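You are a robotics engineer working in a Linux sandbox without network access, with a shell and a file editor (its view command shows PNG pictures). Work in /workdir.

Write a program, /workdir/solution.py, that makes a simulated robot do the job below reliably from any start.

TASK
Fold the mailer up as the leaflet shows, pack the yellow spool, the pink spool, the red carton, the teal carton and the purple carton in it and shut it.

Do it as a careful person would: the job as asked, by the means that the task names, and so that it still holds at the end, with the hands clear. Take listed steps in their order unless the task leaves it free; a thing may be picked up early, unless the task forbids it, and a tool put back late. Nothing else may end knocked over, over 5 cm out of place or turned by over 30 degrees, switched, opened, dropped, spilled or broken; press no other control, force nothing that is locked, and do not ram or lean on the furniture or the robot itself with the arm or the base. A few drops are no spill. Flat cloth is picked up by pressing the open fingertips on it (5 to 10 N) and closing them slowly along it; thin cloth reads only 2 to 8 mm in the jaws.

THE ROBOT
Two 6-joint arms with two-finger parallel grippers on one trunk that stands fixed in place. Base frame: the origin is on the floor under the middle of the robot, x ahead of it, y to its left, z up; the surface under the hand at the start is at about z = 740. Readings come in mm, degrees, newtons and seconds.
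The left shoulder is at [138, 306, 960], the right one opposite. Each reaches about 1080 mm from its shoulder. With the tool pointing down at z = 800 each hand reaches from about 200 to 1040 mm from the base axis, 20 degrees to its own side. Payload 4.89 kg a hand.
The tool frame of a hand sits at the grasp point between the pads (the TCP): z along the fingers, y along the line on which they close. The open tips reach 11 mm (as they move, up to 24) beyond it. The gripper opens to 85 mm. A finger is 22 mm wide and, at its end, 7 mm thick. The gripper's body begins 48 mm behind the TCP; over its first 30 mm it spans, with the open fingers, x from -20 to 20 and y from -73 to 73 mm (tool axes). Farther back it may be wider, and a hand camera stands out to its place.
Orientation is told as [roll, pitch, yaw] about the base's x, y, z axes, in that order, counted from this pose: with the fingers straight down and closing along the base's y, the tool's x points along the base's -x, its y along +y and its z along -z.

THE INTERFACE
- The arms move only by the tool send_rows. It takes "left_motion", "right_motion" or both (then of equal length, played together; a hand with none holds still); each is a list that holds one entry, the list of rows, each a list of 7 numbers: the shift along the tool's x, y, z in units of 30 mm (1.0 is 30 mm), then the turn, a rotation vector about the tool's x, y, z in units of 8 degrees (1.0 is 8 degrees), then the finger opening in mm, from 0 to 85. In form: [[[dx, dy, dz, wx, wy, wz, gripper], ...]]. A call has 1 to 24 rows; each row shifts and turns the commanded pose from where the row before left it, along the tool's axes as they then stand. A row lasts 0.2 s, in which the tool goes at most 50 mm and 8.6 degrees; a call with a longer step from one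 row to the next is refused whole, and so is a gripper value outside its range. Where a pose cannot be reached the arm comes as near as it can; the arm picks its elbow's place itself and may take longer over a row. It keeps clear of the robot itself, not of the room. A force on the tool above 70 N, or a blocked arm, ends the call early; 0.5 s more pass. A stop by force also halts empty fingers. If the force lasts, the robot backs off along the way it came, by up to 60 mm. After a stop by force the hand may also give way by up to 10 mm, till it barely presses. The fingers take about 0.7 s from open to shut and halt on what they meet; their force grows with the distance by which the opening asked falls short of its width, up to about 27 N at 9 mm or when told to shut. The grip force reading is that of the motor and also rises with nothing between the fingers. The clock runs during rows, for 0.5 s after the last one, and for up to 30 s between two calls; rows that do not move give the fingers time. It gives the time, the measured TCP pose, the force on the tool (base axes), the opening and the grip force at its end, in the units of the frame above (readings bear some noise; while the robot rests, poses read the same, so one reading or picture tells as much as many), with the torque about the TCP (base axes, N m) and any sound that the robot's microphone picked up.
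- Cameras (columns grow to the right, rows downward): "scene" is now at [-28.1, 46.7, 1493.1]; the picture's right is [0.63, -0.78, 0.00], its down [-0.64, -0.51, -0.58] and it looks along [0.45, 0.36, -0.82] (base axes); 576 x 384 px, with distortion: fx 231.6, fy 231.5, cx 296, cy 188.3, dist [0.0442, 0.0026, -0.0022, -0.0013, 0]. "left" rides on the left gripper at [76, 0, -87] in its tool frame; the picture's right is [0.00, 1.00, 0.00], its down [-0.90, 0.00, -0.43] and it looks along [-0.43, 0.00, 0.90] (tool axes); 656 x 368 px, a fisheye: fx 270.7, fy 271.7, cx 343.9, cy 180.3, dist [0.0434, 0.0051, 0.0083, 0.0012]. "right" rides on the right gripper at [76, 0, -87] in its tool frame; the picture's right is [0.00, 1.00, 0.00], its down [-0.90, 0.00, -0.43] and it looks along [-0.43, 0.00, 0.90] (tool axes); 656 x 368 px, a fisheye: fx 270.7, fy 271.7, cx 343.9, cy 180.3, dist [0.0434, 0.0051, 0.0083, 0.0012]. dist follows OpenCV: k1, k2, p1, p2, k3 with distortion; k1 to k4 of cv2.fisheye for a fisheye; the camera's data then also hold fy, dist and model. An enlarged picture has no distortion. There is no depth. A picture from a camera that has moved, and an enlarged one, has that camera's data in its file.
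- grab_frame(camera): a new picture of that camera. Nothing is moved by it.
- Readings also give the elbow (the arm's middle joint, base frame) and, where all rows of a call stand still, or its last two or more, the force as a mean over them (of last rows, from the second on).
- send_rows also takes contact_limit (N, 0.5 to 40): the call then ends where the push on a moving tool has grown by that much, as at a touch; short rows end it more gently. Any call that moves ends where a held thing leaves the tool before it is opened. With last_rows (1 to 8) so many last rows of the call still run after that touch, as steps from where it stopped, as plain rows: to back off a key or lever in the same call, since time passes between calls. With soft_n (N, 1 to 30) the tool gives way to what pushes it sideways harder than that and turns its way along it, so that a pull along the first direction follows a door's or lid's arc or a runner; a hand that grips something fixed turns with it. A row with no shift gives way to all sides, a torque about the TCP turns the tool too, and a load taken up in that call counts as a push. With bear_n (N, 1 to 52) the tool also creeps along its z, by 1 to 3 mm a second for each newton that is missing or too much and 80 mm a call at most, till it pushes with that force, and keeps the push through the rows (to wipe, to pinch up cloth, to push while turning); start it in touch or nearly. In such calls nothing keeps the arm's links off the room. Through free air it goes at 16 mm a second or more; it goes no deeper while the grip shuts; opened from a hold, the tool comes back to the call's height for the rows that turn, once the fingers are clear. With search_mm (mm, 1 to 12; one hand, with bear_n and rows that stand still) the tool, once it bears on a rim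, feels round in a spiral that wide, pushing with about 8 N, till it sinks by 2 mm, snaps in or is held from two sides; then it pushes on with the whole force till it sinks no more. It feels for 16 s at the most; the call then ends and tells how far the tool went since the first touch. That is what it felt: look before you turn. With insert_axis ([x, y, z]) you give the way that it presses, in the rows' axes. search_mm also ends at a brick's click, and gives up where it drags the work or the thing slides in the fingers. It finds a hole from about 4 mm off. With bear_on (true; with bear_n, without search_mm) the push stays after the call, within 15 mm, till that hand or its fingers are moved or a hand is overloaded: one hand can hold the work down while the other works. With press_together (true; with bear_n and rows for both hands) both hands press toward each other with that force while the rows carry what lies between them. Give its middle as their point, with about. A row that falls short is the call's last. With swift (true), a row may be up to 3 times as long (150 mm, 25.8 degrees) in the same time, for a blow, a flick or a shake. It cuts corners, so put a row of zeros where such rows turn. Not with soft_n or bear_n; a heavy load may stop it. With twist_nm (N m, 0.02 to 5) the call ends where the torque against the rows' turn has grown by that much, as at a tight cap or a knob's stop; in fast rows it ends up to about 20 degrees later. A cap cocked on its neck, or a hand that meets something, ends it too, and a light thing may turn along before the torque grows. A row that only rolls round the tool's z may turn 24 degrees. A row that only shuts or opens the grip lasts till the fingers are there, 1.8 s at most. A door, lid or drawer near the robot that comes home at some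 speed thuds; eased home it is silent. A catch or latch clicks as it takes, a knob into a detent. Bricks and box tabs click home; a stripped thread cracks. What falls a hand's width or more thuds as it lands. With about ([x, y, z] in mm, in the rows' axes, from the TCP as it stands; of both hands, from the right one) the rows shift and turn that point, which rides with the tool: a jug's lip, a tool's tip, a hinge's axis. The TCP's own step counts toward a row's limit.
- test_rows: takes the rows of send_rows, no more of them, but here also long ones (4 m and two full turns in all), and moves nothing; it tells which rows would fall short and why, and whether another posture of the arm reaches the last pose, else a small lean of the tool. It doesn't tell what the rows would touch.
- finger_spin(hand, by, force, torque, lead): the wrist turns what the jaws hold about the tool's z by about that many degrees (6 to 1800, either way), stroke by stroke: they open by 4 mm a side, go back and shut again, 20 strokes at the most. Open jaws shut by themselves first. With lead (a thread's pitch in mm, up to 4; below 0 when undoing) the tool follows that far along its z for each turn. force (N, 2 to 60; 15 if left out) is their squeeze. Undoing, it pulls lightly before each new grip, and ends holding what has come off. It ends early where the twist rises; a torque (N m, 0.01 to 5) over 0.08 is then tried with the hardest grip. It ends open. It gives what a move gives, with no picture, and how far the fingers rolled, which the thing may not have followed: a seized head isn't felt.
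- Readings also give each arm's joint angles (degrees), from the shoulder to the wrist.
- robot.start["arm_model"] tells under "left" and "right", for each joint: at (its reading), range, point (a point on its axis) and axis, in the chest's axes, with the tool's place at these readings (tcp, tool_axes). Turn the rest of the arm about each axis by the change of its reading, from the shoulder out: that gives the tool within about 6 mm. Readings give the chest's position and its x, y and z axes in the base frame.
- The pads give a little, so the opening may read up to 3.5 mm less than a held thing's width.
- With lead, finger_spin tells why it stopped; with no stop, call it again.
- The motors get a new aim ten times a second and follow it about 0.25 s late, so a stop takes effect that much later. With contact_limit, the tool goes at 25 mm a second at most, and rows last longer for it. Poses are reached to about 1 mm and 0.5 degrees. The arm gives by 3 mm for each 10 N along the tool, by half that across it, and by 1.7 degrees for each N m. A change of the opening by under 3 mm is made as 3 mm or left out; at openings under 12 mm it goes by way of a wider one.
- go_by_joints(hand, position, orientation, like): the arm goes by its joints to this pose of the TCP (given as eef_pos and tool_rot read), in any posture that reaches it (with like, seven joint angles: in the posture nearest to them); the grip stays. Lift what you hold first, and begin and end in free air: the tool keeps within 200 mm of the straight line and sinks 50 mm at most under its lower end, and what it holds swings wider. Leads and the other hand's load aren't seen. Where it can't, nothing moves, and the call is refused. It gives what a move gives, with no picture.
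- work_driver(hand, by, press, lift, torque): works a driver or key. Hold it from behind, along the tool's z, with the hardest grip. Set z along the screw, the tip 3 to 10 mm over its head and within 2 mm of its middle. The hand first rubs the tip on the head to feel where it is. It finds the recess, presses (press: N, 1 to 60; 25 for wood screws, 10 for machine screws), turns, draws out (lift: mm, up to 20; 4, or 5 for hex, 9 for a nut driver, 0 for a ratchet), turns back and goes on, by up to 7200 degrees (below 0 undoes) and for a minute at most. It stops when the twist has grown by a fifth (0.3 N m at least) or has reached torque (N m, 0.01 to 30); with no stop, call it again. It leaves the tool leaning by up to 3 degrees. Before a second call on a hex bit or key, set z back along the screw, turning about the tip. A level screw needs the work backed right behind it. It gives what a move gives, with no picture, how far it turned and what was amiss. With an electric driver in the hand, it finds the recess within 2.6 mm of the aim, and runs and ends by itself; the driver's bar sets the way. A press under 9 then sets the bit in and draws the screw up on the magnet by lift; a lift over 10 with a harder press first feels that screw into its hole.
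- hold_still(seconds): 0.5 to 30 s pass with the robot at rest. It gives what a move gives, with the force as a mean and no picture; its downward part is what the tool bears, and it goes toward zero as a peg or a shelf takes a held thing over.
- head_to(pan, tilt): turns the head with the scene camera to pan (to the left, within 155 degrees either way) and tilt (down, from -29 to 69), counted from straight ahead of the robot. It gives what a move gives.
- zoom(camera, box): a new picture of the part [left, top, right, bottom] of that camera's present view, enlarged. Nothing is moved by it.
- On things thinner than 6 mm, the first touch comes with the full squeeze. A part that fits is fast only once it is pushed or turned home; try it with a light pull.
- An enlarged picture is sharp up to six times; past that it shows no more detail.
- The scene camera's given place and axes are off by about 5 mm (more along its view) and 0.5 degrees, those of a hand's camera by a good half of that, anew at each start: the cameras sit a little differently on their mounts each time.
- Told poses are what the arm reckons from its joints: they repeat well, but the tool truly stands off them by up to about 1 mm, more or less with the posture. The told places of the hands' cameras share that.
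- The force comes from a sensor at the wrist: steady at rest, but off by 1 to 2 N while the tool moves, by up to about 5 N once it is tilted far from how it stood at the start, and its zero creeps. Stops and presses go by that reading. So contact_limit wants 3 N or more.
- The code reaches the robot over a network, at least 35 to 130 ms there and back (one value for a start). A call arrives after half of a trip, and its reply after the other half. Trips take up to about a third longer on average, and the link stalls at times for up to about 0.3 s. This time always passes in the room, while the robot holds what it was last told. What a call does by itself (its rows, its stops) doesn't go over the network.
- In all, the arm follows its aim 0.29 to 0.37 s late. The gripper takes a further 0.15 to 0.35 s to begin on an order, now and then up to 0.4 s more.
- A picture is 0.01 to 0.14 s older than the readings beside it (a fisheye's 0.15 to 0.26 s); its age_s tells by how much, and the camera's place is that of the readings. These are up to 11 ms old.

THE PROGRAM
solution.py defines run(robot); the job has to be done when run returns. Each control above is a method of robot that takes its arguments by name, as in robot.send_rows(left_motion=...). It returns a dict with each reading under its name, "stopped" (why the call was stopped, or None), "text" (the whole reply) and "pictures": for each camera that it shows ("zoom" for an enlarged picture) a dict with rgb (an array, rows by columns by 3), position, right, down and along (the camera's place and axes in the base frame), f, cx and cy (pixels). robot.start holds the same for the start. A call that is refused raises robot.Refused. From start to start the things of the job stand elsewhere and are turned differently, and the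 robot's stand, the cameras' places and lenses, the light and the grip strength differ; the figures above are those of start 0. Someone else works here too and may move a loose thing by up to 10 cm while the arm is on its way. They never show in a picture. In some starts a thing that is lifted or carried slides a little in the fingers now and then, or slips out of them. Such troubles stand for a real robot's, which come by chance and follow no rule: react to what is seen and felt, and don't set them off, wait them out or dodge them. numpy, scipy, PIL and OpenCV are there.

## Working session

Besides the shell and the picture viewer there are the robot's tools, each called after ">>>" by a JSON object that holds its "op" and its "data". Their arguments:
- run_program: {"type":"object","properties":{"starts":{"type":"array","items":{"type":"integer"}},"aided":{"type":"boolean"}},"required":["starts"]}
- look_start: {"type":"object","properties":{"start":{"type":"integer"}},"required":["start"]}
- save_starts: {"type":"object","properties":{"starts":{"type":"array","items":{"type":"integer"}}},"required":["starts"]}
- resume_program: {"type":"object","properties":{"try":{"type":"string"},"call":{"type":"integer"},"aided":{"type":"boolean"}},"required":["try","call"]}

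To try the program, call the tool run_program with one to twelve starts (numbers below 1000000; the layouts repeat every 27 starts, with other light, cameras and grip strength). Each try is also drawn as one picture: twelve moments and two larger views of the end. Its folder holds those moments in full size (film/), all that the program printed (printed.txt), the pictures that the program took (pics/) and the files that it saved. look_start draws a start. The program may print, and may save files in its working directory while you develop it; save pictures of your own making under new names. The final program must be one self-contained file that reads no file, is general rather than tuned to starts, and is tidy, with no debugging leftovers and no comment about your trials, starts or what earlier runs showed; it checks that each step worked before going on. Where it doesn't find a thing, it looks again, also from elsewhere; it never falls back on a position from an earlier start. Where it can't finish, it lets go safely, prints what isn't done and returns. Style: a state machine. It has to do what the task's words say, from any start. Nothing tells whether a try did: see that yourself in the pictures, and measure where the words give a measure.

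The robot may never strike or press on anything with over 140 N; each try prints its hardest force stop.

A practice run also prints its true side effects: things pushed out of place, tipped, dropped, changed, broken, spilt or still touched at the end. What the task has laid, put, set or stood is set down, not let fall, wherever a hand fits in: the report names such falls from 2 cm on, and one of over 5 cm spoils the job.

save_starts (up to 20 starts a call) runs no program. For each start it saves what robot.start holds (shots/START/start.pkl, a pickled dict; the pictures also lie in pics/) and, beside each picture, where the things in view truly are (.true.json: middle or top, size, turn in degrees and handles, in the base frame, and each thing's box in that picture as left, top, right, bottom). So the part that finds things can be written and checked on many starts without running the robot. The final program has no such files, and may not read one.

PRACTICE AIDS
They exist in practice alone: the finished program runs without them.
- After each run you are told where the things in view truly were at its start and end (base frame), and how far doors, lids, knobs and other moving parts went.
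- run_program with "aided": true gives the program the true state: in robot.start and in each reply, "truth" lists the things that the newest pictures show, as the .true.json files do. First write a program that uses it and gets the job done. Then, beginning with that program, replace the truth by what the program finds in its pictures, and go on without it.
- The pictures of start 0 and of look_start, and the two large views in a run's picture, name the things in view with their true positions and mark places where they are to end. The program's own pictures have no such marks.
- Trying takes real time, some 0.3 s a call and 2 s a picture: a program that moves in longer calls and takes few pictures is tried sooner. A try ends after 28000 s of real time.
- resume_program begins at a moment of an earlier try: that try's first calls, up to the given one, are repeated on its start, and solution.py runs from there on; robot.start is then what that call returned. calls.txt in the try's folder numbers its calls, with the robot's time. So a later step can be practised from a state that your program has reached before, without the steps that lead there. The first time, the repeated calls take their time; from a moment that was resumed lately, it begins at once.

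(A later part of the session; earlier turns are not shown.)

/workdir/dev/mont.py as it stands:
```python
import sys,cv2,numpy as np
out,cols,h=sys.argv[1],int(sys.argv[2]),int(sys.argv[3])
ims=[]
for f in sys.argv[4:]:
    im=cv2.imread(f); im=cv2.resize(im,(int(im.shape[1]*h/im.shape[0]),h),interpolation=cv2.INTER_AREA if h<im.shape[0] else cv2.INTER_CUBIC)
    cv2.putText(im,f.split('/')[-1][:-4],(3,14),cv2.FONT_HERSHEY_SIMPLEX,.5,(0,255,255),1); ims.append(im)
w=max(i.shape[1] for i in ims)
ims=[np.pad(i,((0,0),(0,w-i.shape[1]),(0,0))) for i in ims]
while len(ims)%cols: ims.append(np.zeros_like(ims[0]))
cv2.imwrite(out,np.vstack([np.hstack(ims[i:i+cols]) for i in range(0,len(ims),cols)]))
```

>>> {"op": "run_program", "data": {"starts": [311,408,409,410,411,414,415,416,418,421,423,425], "aided": false}}

```text
start 311: the program ran to its end; ended at 765 s after 408 calls; force stops 0; side effects: none; picture: runs/064_start311/film.png
truly, at the start (base frame, mm): mailer middle [426.0, 31.0, 741.0], turned -87.0 degrees; yellow spool middle [545.0, 274.0, 748.0], turned 2.0 degrees; mailer inside top [428.0, 31.0, 743.0], turned -87.0 degrees; pink spool middle [309.0, 229.0, 748.0], turned -6.0 degrees; red carton middle [454.0, -235.0, 748.0], turned -16.0 degrees; teal carton middle [367.0, -307.0, 748.0], turned 8.0 degrees; purple carton middle [548.0, -317.0, 748.0], turned 27.0 degrees; mailer left back ear middle [515.0, 161.0, 741.0], turned to 0.0 degrees (shut 90.0, open 0.0); mailer left lid wing middle [609.0, 155.0, 741.0], turned to 0.0 degrees (shut 90.0, open 0.0); mailer back wall middle [522.0, 36.0, 741.0], turned to -0.0 degrees (shut 90.0, open 0.0); mailer lid middle [612.0, 40.0, 741.0], turned to -0.0 degrees (shut 90.0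, open 0.0); mailer left side middle [420.0, 156.0, 741.0], turned to 0.0 degrees (shut 90.0, open 0.0); mailer right lid wing middle [621.0, -75.0, 741.0], turned to 0.0 degrees (shut 90.0, open 0.0); mailer lid flap middle [698.0, 44.0, 741.0], turned to 0.0 degrees (shut 90.0, open 0.0); mailer right back ear middle [527.0, -90.0, 741.0], turned to 0.0 degrees (shut 90.0, open 0.0); mailer left front ear middle [322.0, 151.0, 741.0], turned to -0.0 degrees (shut 90.0, open 0.0)
truly, at the end (base frame, mm): mailer middle [469.0, -25.0, 741.0], turned -73.0 degrees; yellow spool middle [545.0, 274.0, 748.0], turned 2.0 degrees; mailer inside top [470.0, -25.0, 743.0], turned -73.0 degrees; pink spool middle [309.0, 229.0, 748.0], turned -6.0 degrees; red carton middle [454.0, -235.0, 748.0], turned -16.0 degrees; teal carton middle [367.0, -307.0, 748.0], turned 8.0 degrees; purple carton middle [527.0, -84.0, 777.0], turned 90.0 degrees; bell sinker middle [405.0, 510.0, 753.0], turned -90.0 degrees; bell sinker middle [405.0, 580.0, 753.0], turned -90.0 degrees; red bead pot middle [515.0, 510.0, 753.0], turned -90.0 degrees; blue swivel pot middle [515.0, 580.0, 753.0], turned -90.0 degrees; bell sinker middle [405.0, 650.0, 753.0], turned -90.0 degrees; mailer left side middle [439.0, 72.0, 766.0], turned to 89.9 degrees (shut 90.0, open 0.0); mailer left lid wing middle [586.0, 110.0, 829.0], turned to 93.2 degrees (shut 90.0, open 0.0)
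truly, parts that move: mailer left back ear turns from 90 (shut) to 0 (open) degrees: 0 at the start, -61.2 to 165.1 on the way, 94.1 at the end; mailer left lid wing turns from 90 (shut) to 0 (open) degrees: 0 at the start, 0 to 160.5 on the way, 93.2 at the end; mailer back wall turns from 90 (shut) to 0 (open) degrees: -0 at the start, -0 to 38.3 on the way, 37 at the end; mailer lid turns from 90 (shut) to 0 (open) degrees: -0 at the start, -0 to 13.3 on the way, 2.7 at the end; mailer left side turns from 90 (shut) to 0 (open) degrees: 0 at the start, 0 to 155.5 on the way, 89.9 at the end; mailer right lid wing turns from 90 (shut) to 0 (open) degrees: 0 at the start, 0 to 156 on the way, 90.4 at the end; mailer lid flap turns from 90 (shut) to 0 (open) degrees: 0 at the start, 0 to 90 on the way, 49.5 at the end; mailer right back ear turns from 90 (shut) to 0 (open) degrees: 0 at the start, -66.3 to 165.7 on the way, 87.8 at the end
Trouble trying to pack the things: stopped in row 14 (right hand): the held thing left the tool; the commanded pose is now the measured one.
Trouble trying to make room to work: the purple carton cannot be gripped.
Trouble trying to make room to work: the purple carton cannot be gripped.
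Trouble trying to make room to work: the purple carton cannot be gripped.
Trouble trying to make room to work: the purple carton cannot be gripped.
Trouble trying to make room to work: the purple carton cannot be gripped.
Trouble trying to make room to work: the purple carton cannot be gripped.
Not done: pack the things, shut the lid.

start 408: the program ran to its end; ended at 1068 s after 605 calls; force stops 0; side effects: none; picture: runs/064_start408/film.png
truly, at the start (base frame, mm): mailer middle [724.0, 4.0, 741.0], turned -153.0 degrees; yellow spool middle [818.0, 252.0, 748.0], turned -46.0 degrees; mailer inside top [725.0, 2.0, 743.0], turned -153.0 degrees; pink spool middle [977.0, 226.0, 748.0], turned 34.0 degrees; red carton middle [639.0, -323.0, 748.0], turned 168.0 degrees; teal carton middle [488.0, -58.0, 748.0], turned 88.0 degrees; purple carton middle [593.0, -181.0, 748.0], turned 99.0 degrees; mailer inner wall middle [657.0, 138.0, 741.0], turned to -0.0 degrees (shut 90.0, open 0.0); mailer right lid wing middle [706.0, -217.0, 741.0], turned to 0.0 degrees (shut 90.0, open 0.0); mailer wall top middle [669.0, 114.0, 741.0], turned to -0.0 degrees (shut 90.0, open 0.0); mailer front wall middle [681.0, 90.0, 741.0], turned to -0.0 degrees (shut 90.0, open 0.0); mailer right front ear middle [568.0, 35.0, 741.0], turned to -0.0 degrees (shut 90.0, open 0.0); mailer right back ear middle [654.0, -137.0, 741.0], turned to 0.0 degrees (shut 90.0, open 0.0); mailer left front ear middle [792.0, 147.0, 741.0], turned to -0.0 degrees (shut 90.0, open 0.0); mailer lid flap middle [846.0, -240.0, 741.0], turned to 0.0 degrees (shut 90.0, open 0.0); mailer lid middle [807.0, -163.0, 741.0], turned to -0.0 degrees (shut 90.0, open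 0.0)
truly, at the end (base frame, mm): mailer middle [604.0, -67.0, 741.0], turned -114.0 degrees
truly, parts that move: mailer inner wall turns from 90 (shut) to 0 (open) degrees: -0 at the start, -0 to 108.8 on the way, 91.3 at the end; mailer right lid wing turns from 90 (shut) to 0 (open) degrees: 0 at the start, 0 to 158.9 on the way, 92.2 at the end; mailer wall top turns from 90 (shut) to 0 (open) degrees: -0 at the start, -0 to 97.5 on the way, 87.9 at the end; mailer front wall turns from 90 (shut) to 0 (open) degrees: -0 at the start, -0.1 to 90.6 on the way, 89.4 at the end; mailer right front ear turns from 90 (shut) to 0 (open) degrees: -0 at the start, -67.3 to 145.2 on the way, 89.6 at the end; mailer right back ear turns from 90 (shut) to 0 (open) degrees: 0 at the start, -67.2 to 164.5 on the way, 89.4 at the end; mailer left front ear turns from 90 (shut) to 0 (open) degrees: -0 at the start, -57.5 to 146 on the way, 89.6 at the end; mailer lid flap turns from 90 (shut) to 0 (open) degrees: 0 at the start, 0 to 98 on the way, 88.8 at the end
Trouble trying to make room to work: the red carton has slipped out.
Trouble trying to pack the things: the pink spool cannot be gripped.

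start 409: the program ran to its end; ended at 806 s after 462 calls; force stops 0; side effects: none; picture: runs/064_start409/film.png
truly, at the start (base frame, mm): mailer middle [756.0, 4.0, 741.0], turned -139.0 degrees; yellow spool middle [863.0, 243.0, 748.0], turned -143.0 degrees; mailer inside top [757.0, 3.0, 743.0], turned -139.0 degrees; pink spool middle [912.0, 129.0, 748.0], turned 154.0 degrees; red carton middle [513.0, -62.0, 748.0], turned 120.0 degrees; teal carton middle [549.0, -212.0, 748.0], turned -93.0 degrees; purple carton middle [688.0, -280.0, 748.0], turned 43.0 degrees; mailer right back ear middle [723.0, -150.0, 741.0], turned to 0.0 degrees (shut 90.0, open 0.0); mailer right side middle [661.0, -77.0, 741.0], turned to 0.0 degrees (shut 90.0, open 0.0); mailer right lid wing middle [791.0, -214.0, 741.0], turned to 0.0 degrees (shut 90.0, open 0.0); mailer inner wall middle [659.0, 118.0, 741.0], turned to -0.0 degrees (shut 90.0, open 0.0); mailer right front ear middle [597.0, -3.0, 741.0], turned to -0.0 degrees (shut 90.0, open 0.0); mailer wall top middle [676.0, 98.0, 741.0], turned to -0.0 degrees (shut 90.0, open 0.0); mailer back wall middle [818.0, -68.0, 741.0], turned to -0.0 degrees (shut 90.0, open 0.0); mailer front wall middle [694.0, 77.0, 741.0], turned to -0.0 degrees (shut 90.0, open 0.0); mailer lid middle [877.0, -137.0, 741.0], turned to -0.0 degrees (shut 90.0, open 0.0)
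truly, at the end (base frame, mm): mailer middle [594.0, -113.0, 741.0], turned -98.0 degrees
truly, parts that move: mailer right back ear turns from 90 (shut) to 0 (open) degrees: 0 at the start, -54 to 165.4 on the way, 89.4 at the end; mailer right side turns from 90 (shut) to 0 (open) degrees: 0 at the start, 0 to 153.4 on the way, 89.9 at the end; mailer right lid wing turns from 90 (shut) to 0 (open) degrees: 0 at the start, 0 to 156.3 on the way, 90.6 at the end; mailer inner wall turns from 90 (shut) to 0 (open) degrees: -0 at the start, -0 to 109.2 on the way, 90.1 at the end; mailer right front ear turns from 90 (shut) to 0 (open) degrees: -0 at the start, -54 to 144.5 on the way, 89.6 at the end; mailer wall top turns from 90 (shut) to 0 (open) degrees: -0 at the start, -0 to 96.8 on the way, 89 at the end; mailer back wall turns from 90 (shut) to 0 (open) degrees: -0 at the start, -1 to 90.7 on the way, 87.2 at the end; mailer front wall turns from 90 (shut) to 0 (open) degrees: -0 at the start, -0.1 to 90.5 on the way, 89.4 at the end

start 410: the program ran to its end; ended at 822 s after 483 calls; force stops 0; side effects: none; picture: runs/064_start410/film.png
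truly, at the start (base frame, mm): mailer middle [427.0, 375.0, 741.0], turned -94.0 degrees; yellow spool middle [429.0, 692.0, 748.0], turned 7.0 degrees; mailer inside top [429.0, 375.0, 743.0], turned -94.0 degrees; pink spool middle [294.0, 643.0, 748.0], turned -54.0 degrees; red carton middle [362.0, 133.0, 748.0], turned 16.0 degrees; teal carton middle [453.0, 112.0, 748.0], turned -51.0 degrees; purple carton middle [691.0, 163.0, 748.0], turned 179.0 degrees; mailer right back ear middle [515.0, 244.0, 741.0], turned to 0.0 degrees (shut 90.0, open 0.0); mailer right side middle [420.0, 249.0, 741.0], turned to 0.0 degrees (shut 90.0, open 0.0); mailer left side middle [435.0, 500.0, 741.0], turned to 0.0 degrees (shut 90.0, open 0.0); mailer left front ear middle [338.0, 506.0, 741.0], turned to -0.0 degrees (shut 90.0, open 0.0); mailer right lid wing middle [609.0, 248.0, 741.0], turned to 0.0 degrees (shut 90.0, open 0.0); mailer left back ear middle [530.0, 494.0, 741.0], turned to 0.0 degrees (shut 90.0, open 0.0); mailer right front ear middle [322.0, 256.0, 741.0], turned to -0.0 degrees (shut 90.0, open 0.0); mailer front wall middle [332.0, 381.0, 741.0], turned to -0.0 degrees (shut 90.0, open 0.0); mailer wall top middle [304.0, 382.0, 741.0], turned to -0.0 degrees (shut 90.0, open 0.0)
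truly, at the end (base frame, mm): mailer middle [491.0, 164.0, 741.0], turned -88.0 degrees
truly, parts that move: mailer right back ear turns from 90 (shut) to 0 (open) degrees: 0 at the start, -66.5 to 165.3 on the way, 89.4 at the end; mailer right side turns from 90 (shut) to 0 (open) degrees: 0 at the start, 0 to 157.2 on the way, 90 at the end; mailer left side turns from 90 (shut) to 0 (open) degrees: 0 at the start, 0 to 157.1 on the way, 90 at the end; mailer left front ear turns from 90 (shut) to 0 (open) degrees: -0 at the start, -66.2 to 146 on the way, 89.6 at the end; mailer right lid wing turns from 90 (shut) to 0 (open) degrees: 0 at the start, 0 to 158.7 on the way, 92 at the end; mailer left back ear turns from 90 (shut) to 0 (open) degrees: 0 at the start, -66.1 to 165.4 on the way, 89.4 at the end; mailer right front ear turns from 90 (shut) to 0 (open) degrees: -0 at the start, -66.5 to 145.5 on the way, 89.6 at the end; mailer front wall turns from 90 (shut) to 0 (open) degrees: -0 at the start, -0.1 to 90.6 on the way, 89.4 at the end

start 411: the program ran to its end; ended at 738 s after 429 calls; force stops 0; side effects: none; picture: runs/064_start411/film.png
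truly, at the start (base frame, mm): mailer middle [627.0, 62.0, 741.0], turned -165.0 degrees; yellow spool middle [792.0, 367.0, 748.0], turned -139.0 degrees; mailer inside top [628.0, 60.0, 743.0], turned -165.0 degrees; pink spool middle [854.0, 192.0, 748.0], turned -43.0 degrees; red carton middle [441.0, -212.0, 748.0], turned -17.0 degrees; teal carton middle [683.0, -278.0, 748.0], turned -64.0 degrees; purple carton middle [411.0, -52.0, 748.0], turned -95.0 degrees; mailer lid flap middle [696.0, -202.0, 741.0], turned to 0.0 degrees (shut 90.0, open 0.0); mailer left front ear middle [724.0, 188.0, 741.0], turned to -0.0 degrees (shut 90.0, open 0.0); mailer lid middle [674.0, -118.0, 741.0], turned to -0.0 degrees (shut 90.0, open 0.0); mailer right lid wing middle [563.0, -150.0, 741.0], turned to 0.0 degrees (shut 90.0, open 0.0); mailer inner wall middle [590.0, 207.0, 741.0], turned to -0.0 degrees (shut 90.0, open 0.0); mailer wall top middle [596.0, 181.0, 741.0], turned to -0.0 degrees (shut 90.0, open 0.0); mailer front wall middle [603.0, 155.0, 741.0], turned to -0.0 degrees (shut 90.0, open 0.0); mailer left lid wing middle [786.0, -92.0, 741.0], turned to 0.0 degrees (shut 90.0, open 0.0); mailer left side middle [749.0, 94.0, 741.0], turned to 0.0 degrees (shut 90.0, open 0.0)
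truly, at the end (base frame, mm): mailer middle [582.0, -6.0, 741.0], turned -108.0 degrees
truly, parts that move: mailer lid flap turns from 90 (shut) to 0 (open) degrees: 0 at the start, 0 to 103 on the way, 88.3 at the end; mailer left front ear turns from 90 (shut) to 0 (open) degrees: -0 at the start, -58.2 to 144.3 on the way, 89.6 at the end; mailer lid turns from 90 (shut) to 0 (open) degrees: -0 at the start, -0 to 91 on the way, 91 at the end; mailer right lid wing turns from 90 (shut) to 0 (open) degrees: 0 at the start, 0 to 158.3 on the way, 91.8 at the end; mailer inner wall turns from 90 (shut) to 0 (open) degrees: -0 at the start, -0 to 108.7 on the way, 91.5 at the end; mailer wall top turns from 90 (shut) to 0 (open) degrees: -0 at the start, -0 to 97.6 on the way, 87.6 at the end; mailer front wall turns from 90 (shut) to 0 (open) degrees: -0 at the start, -0.1 to 90.7 on the way, 89.4 at the end; mailer left lid wing turns from 90 (shut) to 0 (open) degrees: 0 at the start, 0 to 159.6 on the way, 92.4 at the end

start 414: the program ran to its end; ended at 778 s after 432 calls; force stops 0; side effects: none; picture: runs/064_start414/film.png
truly, at the start (base frame, mm): mailer middle [722.0, -98.0, 741.0], turned -112.0 degrees; yellow spool middle [734.0, 134.0, 748.0], turned 34.0 degrees; mailer inside top [723.0, -99.0, 743.0], turned -112.0 degrees; pink spool middle [786.0, 273.0, 748.0], turned -106.0 degrees; red carton middle [417.0, -195.0, 748.0], turned -58.0 degrees; teal carton middle [429.0, -308.0, 748.0], turned -12.0 degrees; purple carton middle [473.0, -83.0, 748.0], turned 134.0 degrees; mailer right side middle [675.0, -215.0, 741.0], turned to 0.0 degrees (shut 90.0, open 0.0); mailer right back ear middle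 [764.0, -250.0, 741.0], turned to 0.0 degrees (shut 90.0, open 0.0); mailer right front ear middle [585.0, -178.0, 741.0], turned to -0.0 degrees (shut 90.0, open 0.0); mailer left front ear middle [678.0, 55.0, 741.0], turned to -0.0 degrees (shut 90.0, open 0.0); mailer inner wall middle [583.0, -42.0, 741.0], turned to -0.0 degrees (shut 90.0, open 0.0); mailer wall top middle [608.0, -52.0, 741.0], turned to -0.0 degrees (shut 90.0, open 0.0); light switch rocker middle [978.0, -342.0, 1243.0], turned to 7.0 degrees (shut -7.0, open 7.0); mailer right lid wing middle [855.0, -275.0, 741.0], turned to 0.0 degrees (shut 90.0, open 0.0); mailer front wall middle [633.0, -63.0, 741.0], turned to -0.0 degrees (shut 90.0, open 0.0)
truly, at the end (base frame, mm): mailer middle [603.0, -115.0, 741.0], turned -99.0 degrees
truly, parts that move: mailer right side turns from 90 (shut) to 0 (open) degrees: 0 at the start, 0 to 153.1 on the way, 89.4 at the end; mailer right back ear turns from 90 (shut) to 0 (open) degrees: 0 at the start, -52.9 to 164.8 on the way, 90.2 at the end; mailer right front ear turns from 90 (shut) to 0 (open) degrees: -0 at the start, -53 to 144.1 on the way, 89.6 at the end; mailer left front ear turns from 90 (shut) to 0 (open) degrees: -0 at the start, -64.8 to 142.3 on the way, 89.6 at the end; mailer inner wall turns from 90 (shut) to 0 (open) degrees: -0 at the start, -0 to 122.8 on the way, 89.5 at the end; mailer wall top turns from 90 (shut) to 0 (open) degrees: -0 at the start, -0 to 91.1 on the way, 89.6 at the end; light switch rocker turns from -7 (shut) to 7 (open) degrees: 7 at the start, 7 to 7 on the way, 7 at the end; mailer right lid wing turns from 90 (shut) to 0 (open) degrees: 0 at the start, 0 to 156.8 on the way, 91.1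 at the end

start 415: the program ran to its end; ended at 766 s after 451 calls; force stops 0; side effects: none; picture: runs/064_start415/film.png
truly, at the start (base frame, mm): mailer middle [621.0, 28.0, 741.0], turned -140.0 degrees; yellow spool middle [764.0, 200.0, 748.0], turned 169.0 degrees; mailer inside top [622.0, 27.0, 743.0], turned -140.0 degrees; pink spool middle [869.0, 21.0, 748.0], turned -126.0 degrees; red carton middle [511.0, -176.0, 748.0], turned -129.0 degrees; teal carton middle [431.0, -98.0, 748.0], turned 134.0 degrees; purple carton middle [675.0, -332.0, 748.0], turned 163.0 degrees; mailer right lid wing middle [653.0, -191.0, 741.0], turned to 0.0 degrees (shut 90.0, open 0.0); mailer right back ear middle [585.0, -125.0, 741.0], turned to 0.0 degrees (shut 90.0, open 0.0); mailer right side middle [524.0, -52.0, 741.0], turned to 0.0 degrees (shut 90.0, open 0.0); mailer left front ear middle [655.0, 183.0, 741.0], turned to -0.0 degrees (shut 90.0, open 0.0); mailer lid middle [739.0, -116.0, 741.0], turned to -0.0 degrees (shut 90.0, open 0.0); mailer inner wall middle [525.0, 143.0, 741.0], turned to -0.0 degrees (shut 90.0, open 0.0); mailer back wall middle [682.0, -46.0, 741.0], turned to -0.0 degrees (shut 90.0, open 0.0); mailer wall top middle [542.0, 123.0, 741.0], turned to -0.0 degrees (shut 90.0, open 0.0); mailer front wall middle [560.0, 102.0, 741.0], turned to -0.0 degrees (shut 90.0, open 0.0)
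truly, at the end (base frame, mm): mailer middle [589.0, -72.0, 741.0], turned -113.0 degrees; mailer right side middle [548.0, -165.0, 766.0], turned to 89.9 degrees (shut 90.0, open 0.0); mailer right lid wing middle [554.0, -162.0, 773.0], turned to 91.5 degrees (shut 90.0, open 0.0)
truly, parts that move: mailer right lid wing turns from 90 (shut) to 0 (open) degrees: 0 at the start, 0 to 158.5 on the way, 91.5 at the end; mailer right back ear turns from 90 (shut) to 0 (open) degrees: 0 at the start, -68.9 to 165.1 on the way, 89.4 at the end; mailer right side turns from 90 (shut) to 0 (open) degrees: 0 at the start, 0 to 157.9 on the way, 89.9 at the end; mailer left front ear turns from 90 (shut) to 0 (open) degrees: -0 at the start, -57.3 to 144.7 on the way, 89.6 at the end; mailer lid turns from 90 (shut) to 0 (open) degrees: -0 at the start, -0 to 91.6 on the way, 91.6 at the end; mailer inner wall turns from 90 (shut) to 0 (open) degrees: -0 at the start, -0 to 109.3 on the way, 88.6 at the end; mailer back wall turns from 90 (shut) to 0 (open) degrees: -0 at the start, -0 to 90.7 on the way, 87.3 at the end; mailer wall top turns from 90 (shut) to 0 (open) degrees: -0 at the start, -0 to 96.6 on the way, 90.5 at the end

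start 416: the program ran to its end; ended at 755 s after 454 calls; force stops 0; side effects: none; picture: runs/064_start416/film.png
truly, at the start (base frame, mm): mailer middle [720.0, 13.0, 741.0], turned -117.0 degrees; yellow spool middle [813.0, 202.0, 748.0], turned 133.0 degrees; mailer inside top [721.0, 12.0, 743.0], turned -117.0 degrees; pink spool middle [893.0, 162.0, 748.0], turned -3.0 degrees; red carton middle [387.0, -73.0, 748.0], turned -57.0 degrees; teal carton middle [450.0, -23.0, 748.0], turned -153.0 degrees; purple carton middle [509.0, -191.0, 748.0], turned -143.0 degrees; mailer right side middle [664.0, -100.0, 741.0], turned to 0.0 degrees (shut 90.0, open 0.0); mailer right front ear middle [576.0, -56.0, 741.0], turned to -0.0 degrees (shut 90.0, open 0.0); mailer right back ear middle [749.0, -142.0, 741.0], turned to 0.0 degrees (shut 90.0, open 0.0); mailer inner wall middle [585.0, 80.0, 741.0], turned to -0.0 degrees (shut 90.0, open 0.0); mailer wall top middle [609.0, 68.0, 741.0], turned to -0.0 degrees (shut 90.0, open 0.0); mailer left front ear middle [689.0, 169.0, 741.0], turned to -0.0 degrees (shut 90.0, open 0.0); mailer front wall middle [634.0, 56.0, 741.0], turned to -0.0 degrees (shut 90.0, open 0.0); mailer right lid wing middle [838.0, -175.0, 741.0], turned to 0.0 degrees (shut 90.0, open 0.0); mailer left side middle [776.0, 125.0, 741.0], turned to 0.0 degrees (shut 90.0, open 0.0)
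truly, at the end (base frame, mm): mailer middle [624.0, -39.0, 741.0], turned -113.0 degrees; mailer right side middle [585.0, -133.0, 766.0], turned to 90.1 degrees (shut 90.0, open 0.0); mailer right lid wing middle [590.0, -130.0, 772.0], turned to 90.3 degrees (shut 90.0, open 0.0)
truly, parts that move: mailer right side turns from 90 (shut) to 0 (open) degrees: 0 at the start, 0 to 156.2 on the way, 90.1 at the end; mailer right front ear turns from 90 (shut) to 0 (open) degrees: -0 at the start, -63.3 to 142.9 on the way, 89.6 at the end; mailer right back ear turns from 90 (shut) to 0 (open) degrees: 0 at the start, -63.3 to 165.8 on the way, 89.4 at the end; mailer inner wall turns from 90 (shut) to 0 (open) degrees: -0 at the start, -0 to 108.7 on the way, 92.1 at the end; mailer wall top turns from 90 (shut) to 0 (open) degrees: -0 at the start, -0 to 97.5 on the way, 87 at the end; mailer left front ear turns from 90 (shut) to 0 (open) degrees: -0 at the start, -60.2 to 146.9 on the way, 89.6 at the end; mailer front wall turns from 90 (shut) to 0 (open) degrees: -0 at the start, -0.1 to 90.7 on the way, 89.4 at the end; mailer right lid wing turns from 90 (shut) to 0 (open) degrees: 0 at the start, 0 to 156.3 on the way, 90.3 at the end

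start 418: the program ran to its end; ended at 807 s after 465 calls; force stops 0; side effects: none; picture: runs/064_start418/film.png
truly, at the start (base frame, mm): mailer middle [704.0, -7.0, 741.0], turned -134.0 degrees; yellow spool middle [965.0, 265.0, 748.0], turned 64.0 degrees; mailer inside top [705.0, -8.0, 743.0], turned -134.0 degrees; pink spool middle [854.0, 248.0, 748.0], turned 90.0 degrees; red carton middle [436.0, -21.0, 748.0], turned 25.0 degrees; teal carton middle [478.0, -113.0, 748.0], turned 70.0 degrees; purple carton middle [420.0, -201.0, 748.0], turned -24.0 degrees; mailer left front ear middle [722.0, 151.0, 741.0], turned to -0.0 degrees (shut 90.0, open 0.0); mailer inner wall middle [596.0, 98.0, 741.0], turned to -0.0 degrees (shut 90.0, open 0.0); mailer wall top middle [616.0, 80.0, 741.0], turned to -0.0 degrees (shut 90.0, open 0.0); mailer right side middle [616.0, -96.0, 741.0], turned to 0.0 degrees (shut 90.0, open 0.0); mailer left side middle [792.0, 83.0, 741.0], turned to 0.0 degrees (shut 90.0, open 0.0); mailer front wall middle [635.0, 60.0, 741.0], turned to -0.0 degrees (shut 90.0, open 0.0); mailer right front ear middle [546.0, -28.0, 741.0], turned to -0.0 degrees (shut 90.0, open 0.0); mailer right back ear middle [684.0, -163.0, 741.0], turned to 0.0 degrees (shut 90.0, open 0.0); mailer right lid wing middle [758.0, -221.0, 741.0], turned to 0.0 degrees (shut 90.0, open 0.0)
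truly, at the end (base frame, mm): mailer middle [599.0, -74.0, 741.0], turned -113.0 degrees
truly, parts that move: mailer left front ear turns from 90 (shut) to 0 (open) degrees: -0 at the start, -58.4 to 145.4 on the way, 89.6 at the end; mailer inner wall turns from 90 (shut) to 0 (open) degrees: -0 at the start, -0 to 109.2 on the way, 92.5 at the end; mailer wall top turns from 90 (shut) to 0 (open) degrees: -0 at the start, -0 to 97.3 on the way, 86.7 at the end; mailer right side turns from 90 (shut) to 0 (open) degrees: 0 at the start, 0 to 155.4 on the way, 90.1 at the end; mailer left side turns from 90 (shut) to 0 (open) degrees: 0 at the start, 0 to 154.7 on the way, 90 at the end; mailer front wall turns from 90 (shut) to 0 (open) degrees: -0 at the start, -0 to 90.6 on the way, 89.4 at the end; mailer right front ear turns from 90 (shut) to 0 (open) degrees: -0 at the start, -60.7 to 147.1 on the way, 89.6 at the end; mailer right back ear turns from 90 (shut) to 0 (open) degrees: 0 at the start, -60.7 to 165.5 on the way, 89.4 at the end

start 421: the program ran to its end; ended at 800 s after 447 calls; force stops 0; side effects: none; picture: runs/064_start421/film.png
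truly, at the start (base frame, mm): mailer middle [688.0, 101.0, 741.0], turned -168.0 degrees; yellow spool middle [829.0, 326.0, 748.0], turned 63.0 degrees; mailer inside top [689.0, 100.0, 743.0], turned -168.0 degrees; pink spool middle [886.0, 236.0, 748.0], turned 164.0 degrees; red carton middle [536.0, -312.0, 748.0], turned 178.0 degrees; teal carton middle [418.0, 47.0, 748.0], turned 143.0 degrees; purple carton middle [609.0, -250.0, 748.0], turned -73.0 degrees; mailer lid flap middle [744.0, -165.0, 741.0], turned to 0.0 degrees (shut 90.0, open 0.0); mailer inner wall middle [658.0, 248.0, 741.0], turned to -0.0 degrees (shut 90.0, open 0.0); mailer right lid wing middle [615.0, -107.0, 741.0], turned to 0.0 degrees (shut 90.0, open 0.0); mailer wall top middle [663.0, 222.0, 741.0], turned to -0.0 degrees (shut 90.0, open 0.0); light switch rocker middle [943.0, -236.0, 1243.0], turned to 7.0 degrees (shut -7.0, open 7.0); mailer lid middle [727.0, -81.0, 741.0], turned to -0.0 degrees (shut 90.0, open 0.0); mailer front wall middle [669.0, 195.0, 741.0], turned to -0.0 degrees (shut 90.0, open 0.0); mailer left front ear middle [791.0, 223.0, 741.0], turned to -0.0 degrees (shut 90.0, open 0.0); mailer right back ear middle [585.0, -18.0, 741.0], turned to 0.0 degrees (shut 90.0, open 0.0)
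truly, at the end (base frame, mm): mailer middle [587.0, -5.0, 741.0], turned -108.0 degrees; mailer right side middle [556.0, -102.0, 766.0], turned to 90.0 degrees (shut 90.0, open 0.0); mailer right lid wing middle [561.0, -98.0, 772.0], turned to 91.6 degrees (shut 90.0, open 0.0)
truly, parts that move: mailer lid flap turns from 90 (shut) to 0 (open) degrees: 0 at the start, 0 to 97.5 on the way, 87 at the end; mailer inner wall turns from 90 (shut) to 0 (open) degrees: -0 at the start, -0 to 109.1 on the way, 89.2 at the end; mailer right lid wing turns from 90 (shut) to 0 (open) degrees: 0 at the start, 0 to 158.4 on the way, 91.6 at the end; mailer wall top turns from 90 (shut) to 0 (open) degrees: -0 at the start, -0 to 97.4 on the way, 90 at the end; light switch rocker turns from -7 (shut) to 7 (open) degrees: 7 at the start, 7 to 7 on the way, 7 at the end; mailer lid turns from 90 (shut) to 0 (open) degrees: -0 at the start, -0 to 92.5 on the way, 92.5 at the end; mailer front wall turns from 90 (shut) to 0 (open) degrees: -0 at the start, -0.1 to 90.7 on the way, 89.4 at the end; mailer left front ear turns from 90 (shut) to 0 (open) degrees: -0 at the start, -39.9 to 146 on the way, 89.6 at the end

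start 423: the program ran to its end; ended at 779 s after 436 calls; force stops 0; side effects: none; picture: runs/064_start423/film.png
truly, at the start (base frame, mm): mailer middle [459.0, 306.0, 741.0], turned -86.0 degrees; yellow spool middle [375.0, 648.0, 748.0], turned -83.0 degrees; mailer inside top [461.0, 306.0, 743.0], turned -86.0 degrees; pink spool middle [503.0, 623.0, 748.0], turned -151.0 degrees; red carton middle [471.0, 1.0, 748.0], turned 123.0 degrees; teal carton middle [429.0, 100.0, 748.0], turned -44.0 degrees; purple carton middle [619.0, 100.0, 748.0], turned -152.0 degrees; mailer right back ear middle [564.0, 188.0, 741.0], turned to 0.0 degrees (shut 90.0, open 0.0); mailer right side middle [469.0, 181.0, 741.0], turned to 0.0 degrees (shut 90.0, open 0.0); mailer right lid wing middle [657.0, 206.0, 741.0], turned to 0.0 degrees (shut 90.0, open 0.0); mailer right front ear middle [372.0, 173.0, 741.0], turned to -0.0 degrees (shut 90.0, open 0.0); mailer left side middle [450.0, 431.0, 741.0], turned to 0.0 degrees (shut 90.0, open 0.0); mailer left back ear middle [545.0, 439.0, 741.0], turned to 0.0 degrees (shut 90.0, open 0.0); leaflet middle [738.0, 774.0, 873.0], turned -102.0 degrees; mailer left front ear middle [353.0, 424.0, 741.0], turned to -0.0 degrees (shut 90.0, open 0.0); mailer back wall middle [555.0, 313.0, 741.0], turned to -0.0 degrees (shut 90.0, open 0.0)
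truly, at the end (base frame, mm): mailer middle [516.0, 230.0, 741.0], turned -81.0 degrees; mailer left side middle [500.0, 330.0, 766.0], turned to 89.9 degrees (shut 90.0, open 0.0); mailer left lid wing middle [505.0, 325.0, 772.0], turned to 93.1 degrees (shut 90.0, open 0.0)
truly, parts that move: mailer right back ear turns from 90 (shut) to 0 (open) degrees: 0 at the start, -61 to 166.6 on the way, 89.4 at the end; mailer right side turns from 90 (shut) to 0 (open) degrees: 0 at the start, 0 to 155.5 on the way, 89.9 at the end; mailer right lid wing turns from 90 (shut) to 0 (open) degrees: 0 at the start, 0 to 156.4 on the way, 90.5 at the end; mailer right front ear turns from 90 (shut) to 0 (open) degrees: -0 at the start, -61.1 to 146.5 on the way, 89.6 at the end; mailer left side turns from 90 (shut) to 0 (open) degrees: 0 at the start, 0 to 158.3 on the way, 89.9 at the end; mailer left back ear turns from 90 (shut) to 0 (open) degrees: 0 at the start, -70.3 to 164.1 on the way, 89.4 at the end; mailer left front ear turns from 90 (shut) to 0 (open) degrees: -0 at the start, -70.4 to 144.5 on the way, 89.6 at the end; mailer back wall turns from 90 (shut) to 0 (open) degrees: -0 at the start, -0.1 to 90.7 on the way, 87.3 at the end

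start 425: the program ran to its end; ended at 745 s after 452 calls; force stops 0; side effects: none; picture: runs/064_start425/film.png
truly, at the start (base frame, mm): mailer middle [681.0, 124.0, 741.0], turned -132.0 degrees; yellow spool middle [789.0, 344.0, 748.0], turned 162.0 degrees; mailer inside top [682.0, 122.0, 743.0], turned -132.0 degrees; pink spool middle [953.0, 248.0, 748.0], turned 19.0 degrees; red carton middle [510.0, -73.0, 748.0], turned 112.0 degrees; teal carton middle [348.0, -33.0, 748.0], turned -21.0 degrees; purple carton middle [639.0, -119.0, 748.0], turned -159.0 degrees; mailer left front ear middle [692.0, 282.0, 741.0], turned to -0.0 degrees (shut 90.0, open 0.0); mailer right back ear middle [667.0, -33.0, 741.0], turned to 0.0 degrees (shut 90.0, open 0.0); mailer inner wall middle [569.0, 224.0, 741.0], turned to -0.0 degrees (shut 90.0, open 0.0); mailer wall top middle [589.0, 206.0, 741.0], turned to -0.0 degrees (shut 90.0, open 0.0); mailer right side middle [596.0, 30.0, 741.0], turned to 0.0 degrees (shut 90.0, open 0.0); mailer right lid wing middle [744.0, -89.0, 741.0], turned to 0.0 degrees (shut 90.0, open 0.0); mailer front wall middle [609.0, 188.0, 741.0], turned to -0.0 degrees (shut 90.0, open 0.0); mailer left side middle [765.0, 217.0, 741.0], turned to 0.0 degrees (shut 90.0, open 0.0); mailer right front ear middle [524.0, 96.0, 741.0], turned to -0.0 degrees (shut 90.0, open 0.0)
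truly, at the end (base frame, mm): mailer middle [598.0, 66.0, 741.0], turned -73.0 degrees
truly, parts that move: mailer left front ear turns from 90 (shut) to 0 (open) degrees: -0 at the start, -65.4 to 144 on the way, 89.6 at the end; mailer right back ear turns from 90 (shut) to 0 (open) degrees: 0 at the start, -68 to 165.3 on the way, 89.4 at the end; mailer inner wall turns from 90 (shut) to 0 (open) degrees: -0 at the start, -0 to 126.1 on the way, 90.6 at the end; mailer wall top turns from 90 (shut) to 0 (open) degrees: -0 at the start, -0 to 90 on the way, 88.5 at the end; mailer right side turns from 90 (shut) to 0 (open) degrees: 0 at the start, 0 to 157.6 on the way, 89.3 at the end; mailer right lid wing turns from 90 (shut) to 0 (open) degrees: 0 at the start, 0 to 159 on the way, 91.3 at the end; mailer front wall turns from 90 (shut) to 0 (open) degrees: -0 at the start, -0.1 to 90.6 on the way, 89.4 at the end; mailer left side turns from 90 (shut) to 0 (open) degrees: 0 at the start, 0 to 156.8 on the way, 89.3 at the end
```

```bash
cd /workdir; ls runs/064_start408/film; cat > dev/ends <<'E'
#!/bin/bash
# ends RUN : montage of the last film frame of each start
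cd /workdir; fs=""; for d in runs/$1_start*; do f=$(ls $d/film/*.png | tail -1); cp $f /tmp/e_${d##*start}.png; fs="$fs /tmp/e_${d##*start}.png"; done
python3 dev/mont.py /tmp/m.png 4 ${2:-340} $fs
E
chmod +x dev/ends; dev/ends 064; dev/lg 064 311 | sed -n '/## pack_item/,$p' | cut -c1-190 | head -60
```

```text
00_0s.png
01_31s.png
02_95s.png
03_143s.png
04_203s.png
05_284s.png
06_437s.png
07_611s.png
08_772s.png
09_851s.png
10_947s.png
11_1068s.png
## pack_item call 285 t 467.9 cpu 56
## pick purple carton call 285 t 467.9 cpu 56
 286 472.9 park:1610 l[-430. -27.6 291.1] F[-0.3 -0. -0.5] w0.0 | 
 287 476.5 pick:1804 r[300.8 -1.5 82.] F[0.4 0.2 0.2] w54.3 | 
 fit purple carton right [549. -316. 24.] 0.85 
 289 479.6 pick:1807 r[302.6 -0.3 26.1] F[-0.3 -0.2 0.8] w54.3 | 
 fit purple carton right [548. -316. 28.] 0.84 
 291 480.9 take:1816 r[302. -0.9 26.1] F[-0.1 -0.2 0.6] w54.3 | 
 292 482.6 take:1818 r[302.4 -0.6 2.3] F[-0.3 -0.3 0.2] w54.3 | 
 293 484.8 take:1820 r[302.4 -0.6 2.3] F[-0.2 -0.3 0.3] w31.5 | 
 294 485.7 take:1826 r[302.3 -0.7 14.2] F[0.1 -0.3 -0.5] w31.5 | 
 items purple[548. -316. 28.]
 295 488.9 carry:1849 r[0.2 45.9 60.1] F[0.5 0.1 0.2] w26.8 | stopped in row 14 (right hand): the held thing left the tool; the comm 
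!! FAILED pack_item stopped in row 14 (right hand): the held thing left the tool
 296 491.0 let_go:1621 l[-430.3 -27.8 300.7] F[-0.2 -0.3 -0.9] w0.0 | 
 297 493.6 let_go:1621 r[0.4 45.7 99.9] F[-0.2 -0.5 0.3] w48.8 | 
## arrange call 297 t 493.6 cpu 57
## search_item purple carton call 299 t 493.6 cpu 57
## recover purple carton call 302 t 493.6 cpu 60
 303 498.8 park:1610 l[-429. -30.8 290.] F[-0.2 -0.3 0.7] w0.0 | 
 304 501.1 look_over:1733 r[114.9 31. 109.3] F[-0.2 -0.2 0.6] w84.7 | 
 306 504.9 look_over:1733 r[81.6 -2. 109.5] F[-0.2 -0. -0.2] w84.7 | 
 308 510.2 look_over:1733 r[53.5 59.9 109.2] F[0.4 -0.3 0.3] w84.7 | 
 fallen purple carton [523.5 -86.3 778.7] 85 44 truth None
## lay_flat purple carton left call 309 t 510.2 cpu 63
 310 520.6 park:1610 r[380.4 -256.3 290.7] F[-0.1 0.2 -0.6] w0.0 | 
 311 525.1 lay_flat:1964 l[75.4 40.6 114.7] F[-0.3 -0. -0.5] w43.1 | 
 312 525.9 take:1816 l[75.3 40.7 79.4] F[0.2 0.1 0.1] w43.1 | 
 313 528.4 take:1818 l[75.9 41.3 42.9] F[0.1 0.2 0.6] w43.5 | stopped in row 9 (left hand): the force on the tool changed by as much 
!! FAILED lay_flat the purple carton cannot be gripped
!! FAILED recover the purple carton cannot be gripped
!! FAILED arrange the purple carton cannot be gripped
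 314 531.2 let_go:1621 l[75.5 41. 100.4] F[0.5 -0.1 -0.4] w65.5 | 
 315 533.3 let_go:1621 r[380.1 -256.5 300.4] F[-0.5 0.1 -0.1] w0.0 | 
## arrange call 315 t 533.3 cpu 66
## search_item purple carton call 317 t 533.3 cpu 66
## recover purple carton call 320 t 533.3 cpu 69
 321 541.1 park:1610 l[-428.8 -33.8 288.6] F[0.9 0.3 -0.2] w0.0 | 
 322 545.4 look_over:1733 r[118.7 30.5 109.1] F[-0.2 0.1 0.2] w85.1 | 
 324 549.1 look_over:1733 r[85. -2. 108.6] F[0.1 -0. -0.2] w85.1 | 
 326 554.5 look_over:1733 r[57.4 59.9 108.7] F[0.2 0.1 0.2] w85.1 | 
 fallen purple carton [523.3 -85.9 779.1] 85 43 truth None
## lay_flat purple carton left call 327 t 554.5 cpu 72
 328 564.7 park:1610 r[380.5 -257.3 290.2] F[-0.1 0.2 -0.1] w0.0 | 
 329 569.2 lay_flat:1964 l[75. 40.6 115.1] F[-0.5 -0.2 -0.3] w43.1 | 
 330 570.1 take:1816 l[74.6 40.6 80.] F[0.1 -0.2 0.5] w43.1 | 
 331 572.5 take:1818 l[74.6 41.2 42.6] F[0. 0. 1.] w43.5 | stopped in row 9 (left hand): the force on the tool changed by as much 
!! FAILED lay_flat the purple carton cannot be gripped
!! FAILED recover the purple carton cannot be gripped
!! FAILED arrange the purple carton cannot be gripped
 332 575.6 let_go:1621 l[74.7 41.4 100.4] F[0. -0.2 -0.2] w65.2 | 
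 333 577.6 let_go:1621 r[380.4 -257.4 300.] F[0.2 -0.3 -0.3] w0.0 | 
## arrange call 333 t 577.6 cpu 74
## search_item purple carton call 335 t 577.6 cpu 75
## recover purple carton call 338 t 577.6 cpu 77
 339 585.7 park:1610 l[-427.9 -31.2 291.4] F[0.2 -0.1 -0.1] w0.0 | 
 340 590.0 look_over:1733 r[119.9 30.6 108.6] F[0.2 -0.6 0.2] w85.1 | 
 342 593.7 look_over:1733 r[86.5 -2.2 108.9] F[0. 0.5 0.] w85.1 | 
 344 599.1 look_over:1733 r[58.3 59.4 108.6] F[0.6 0. 0.1] w85.1 | 
 fallen purple carton [523.8 -86.1 778.8] 87 45 truth None
```

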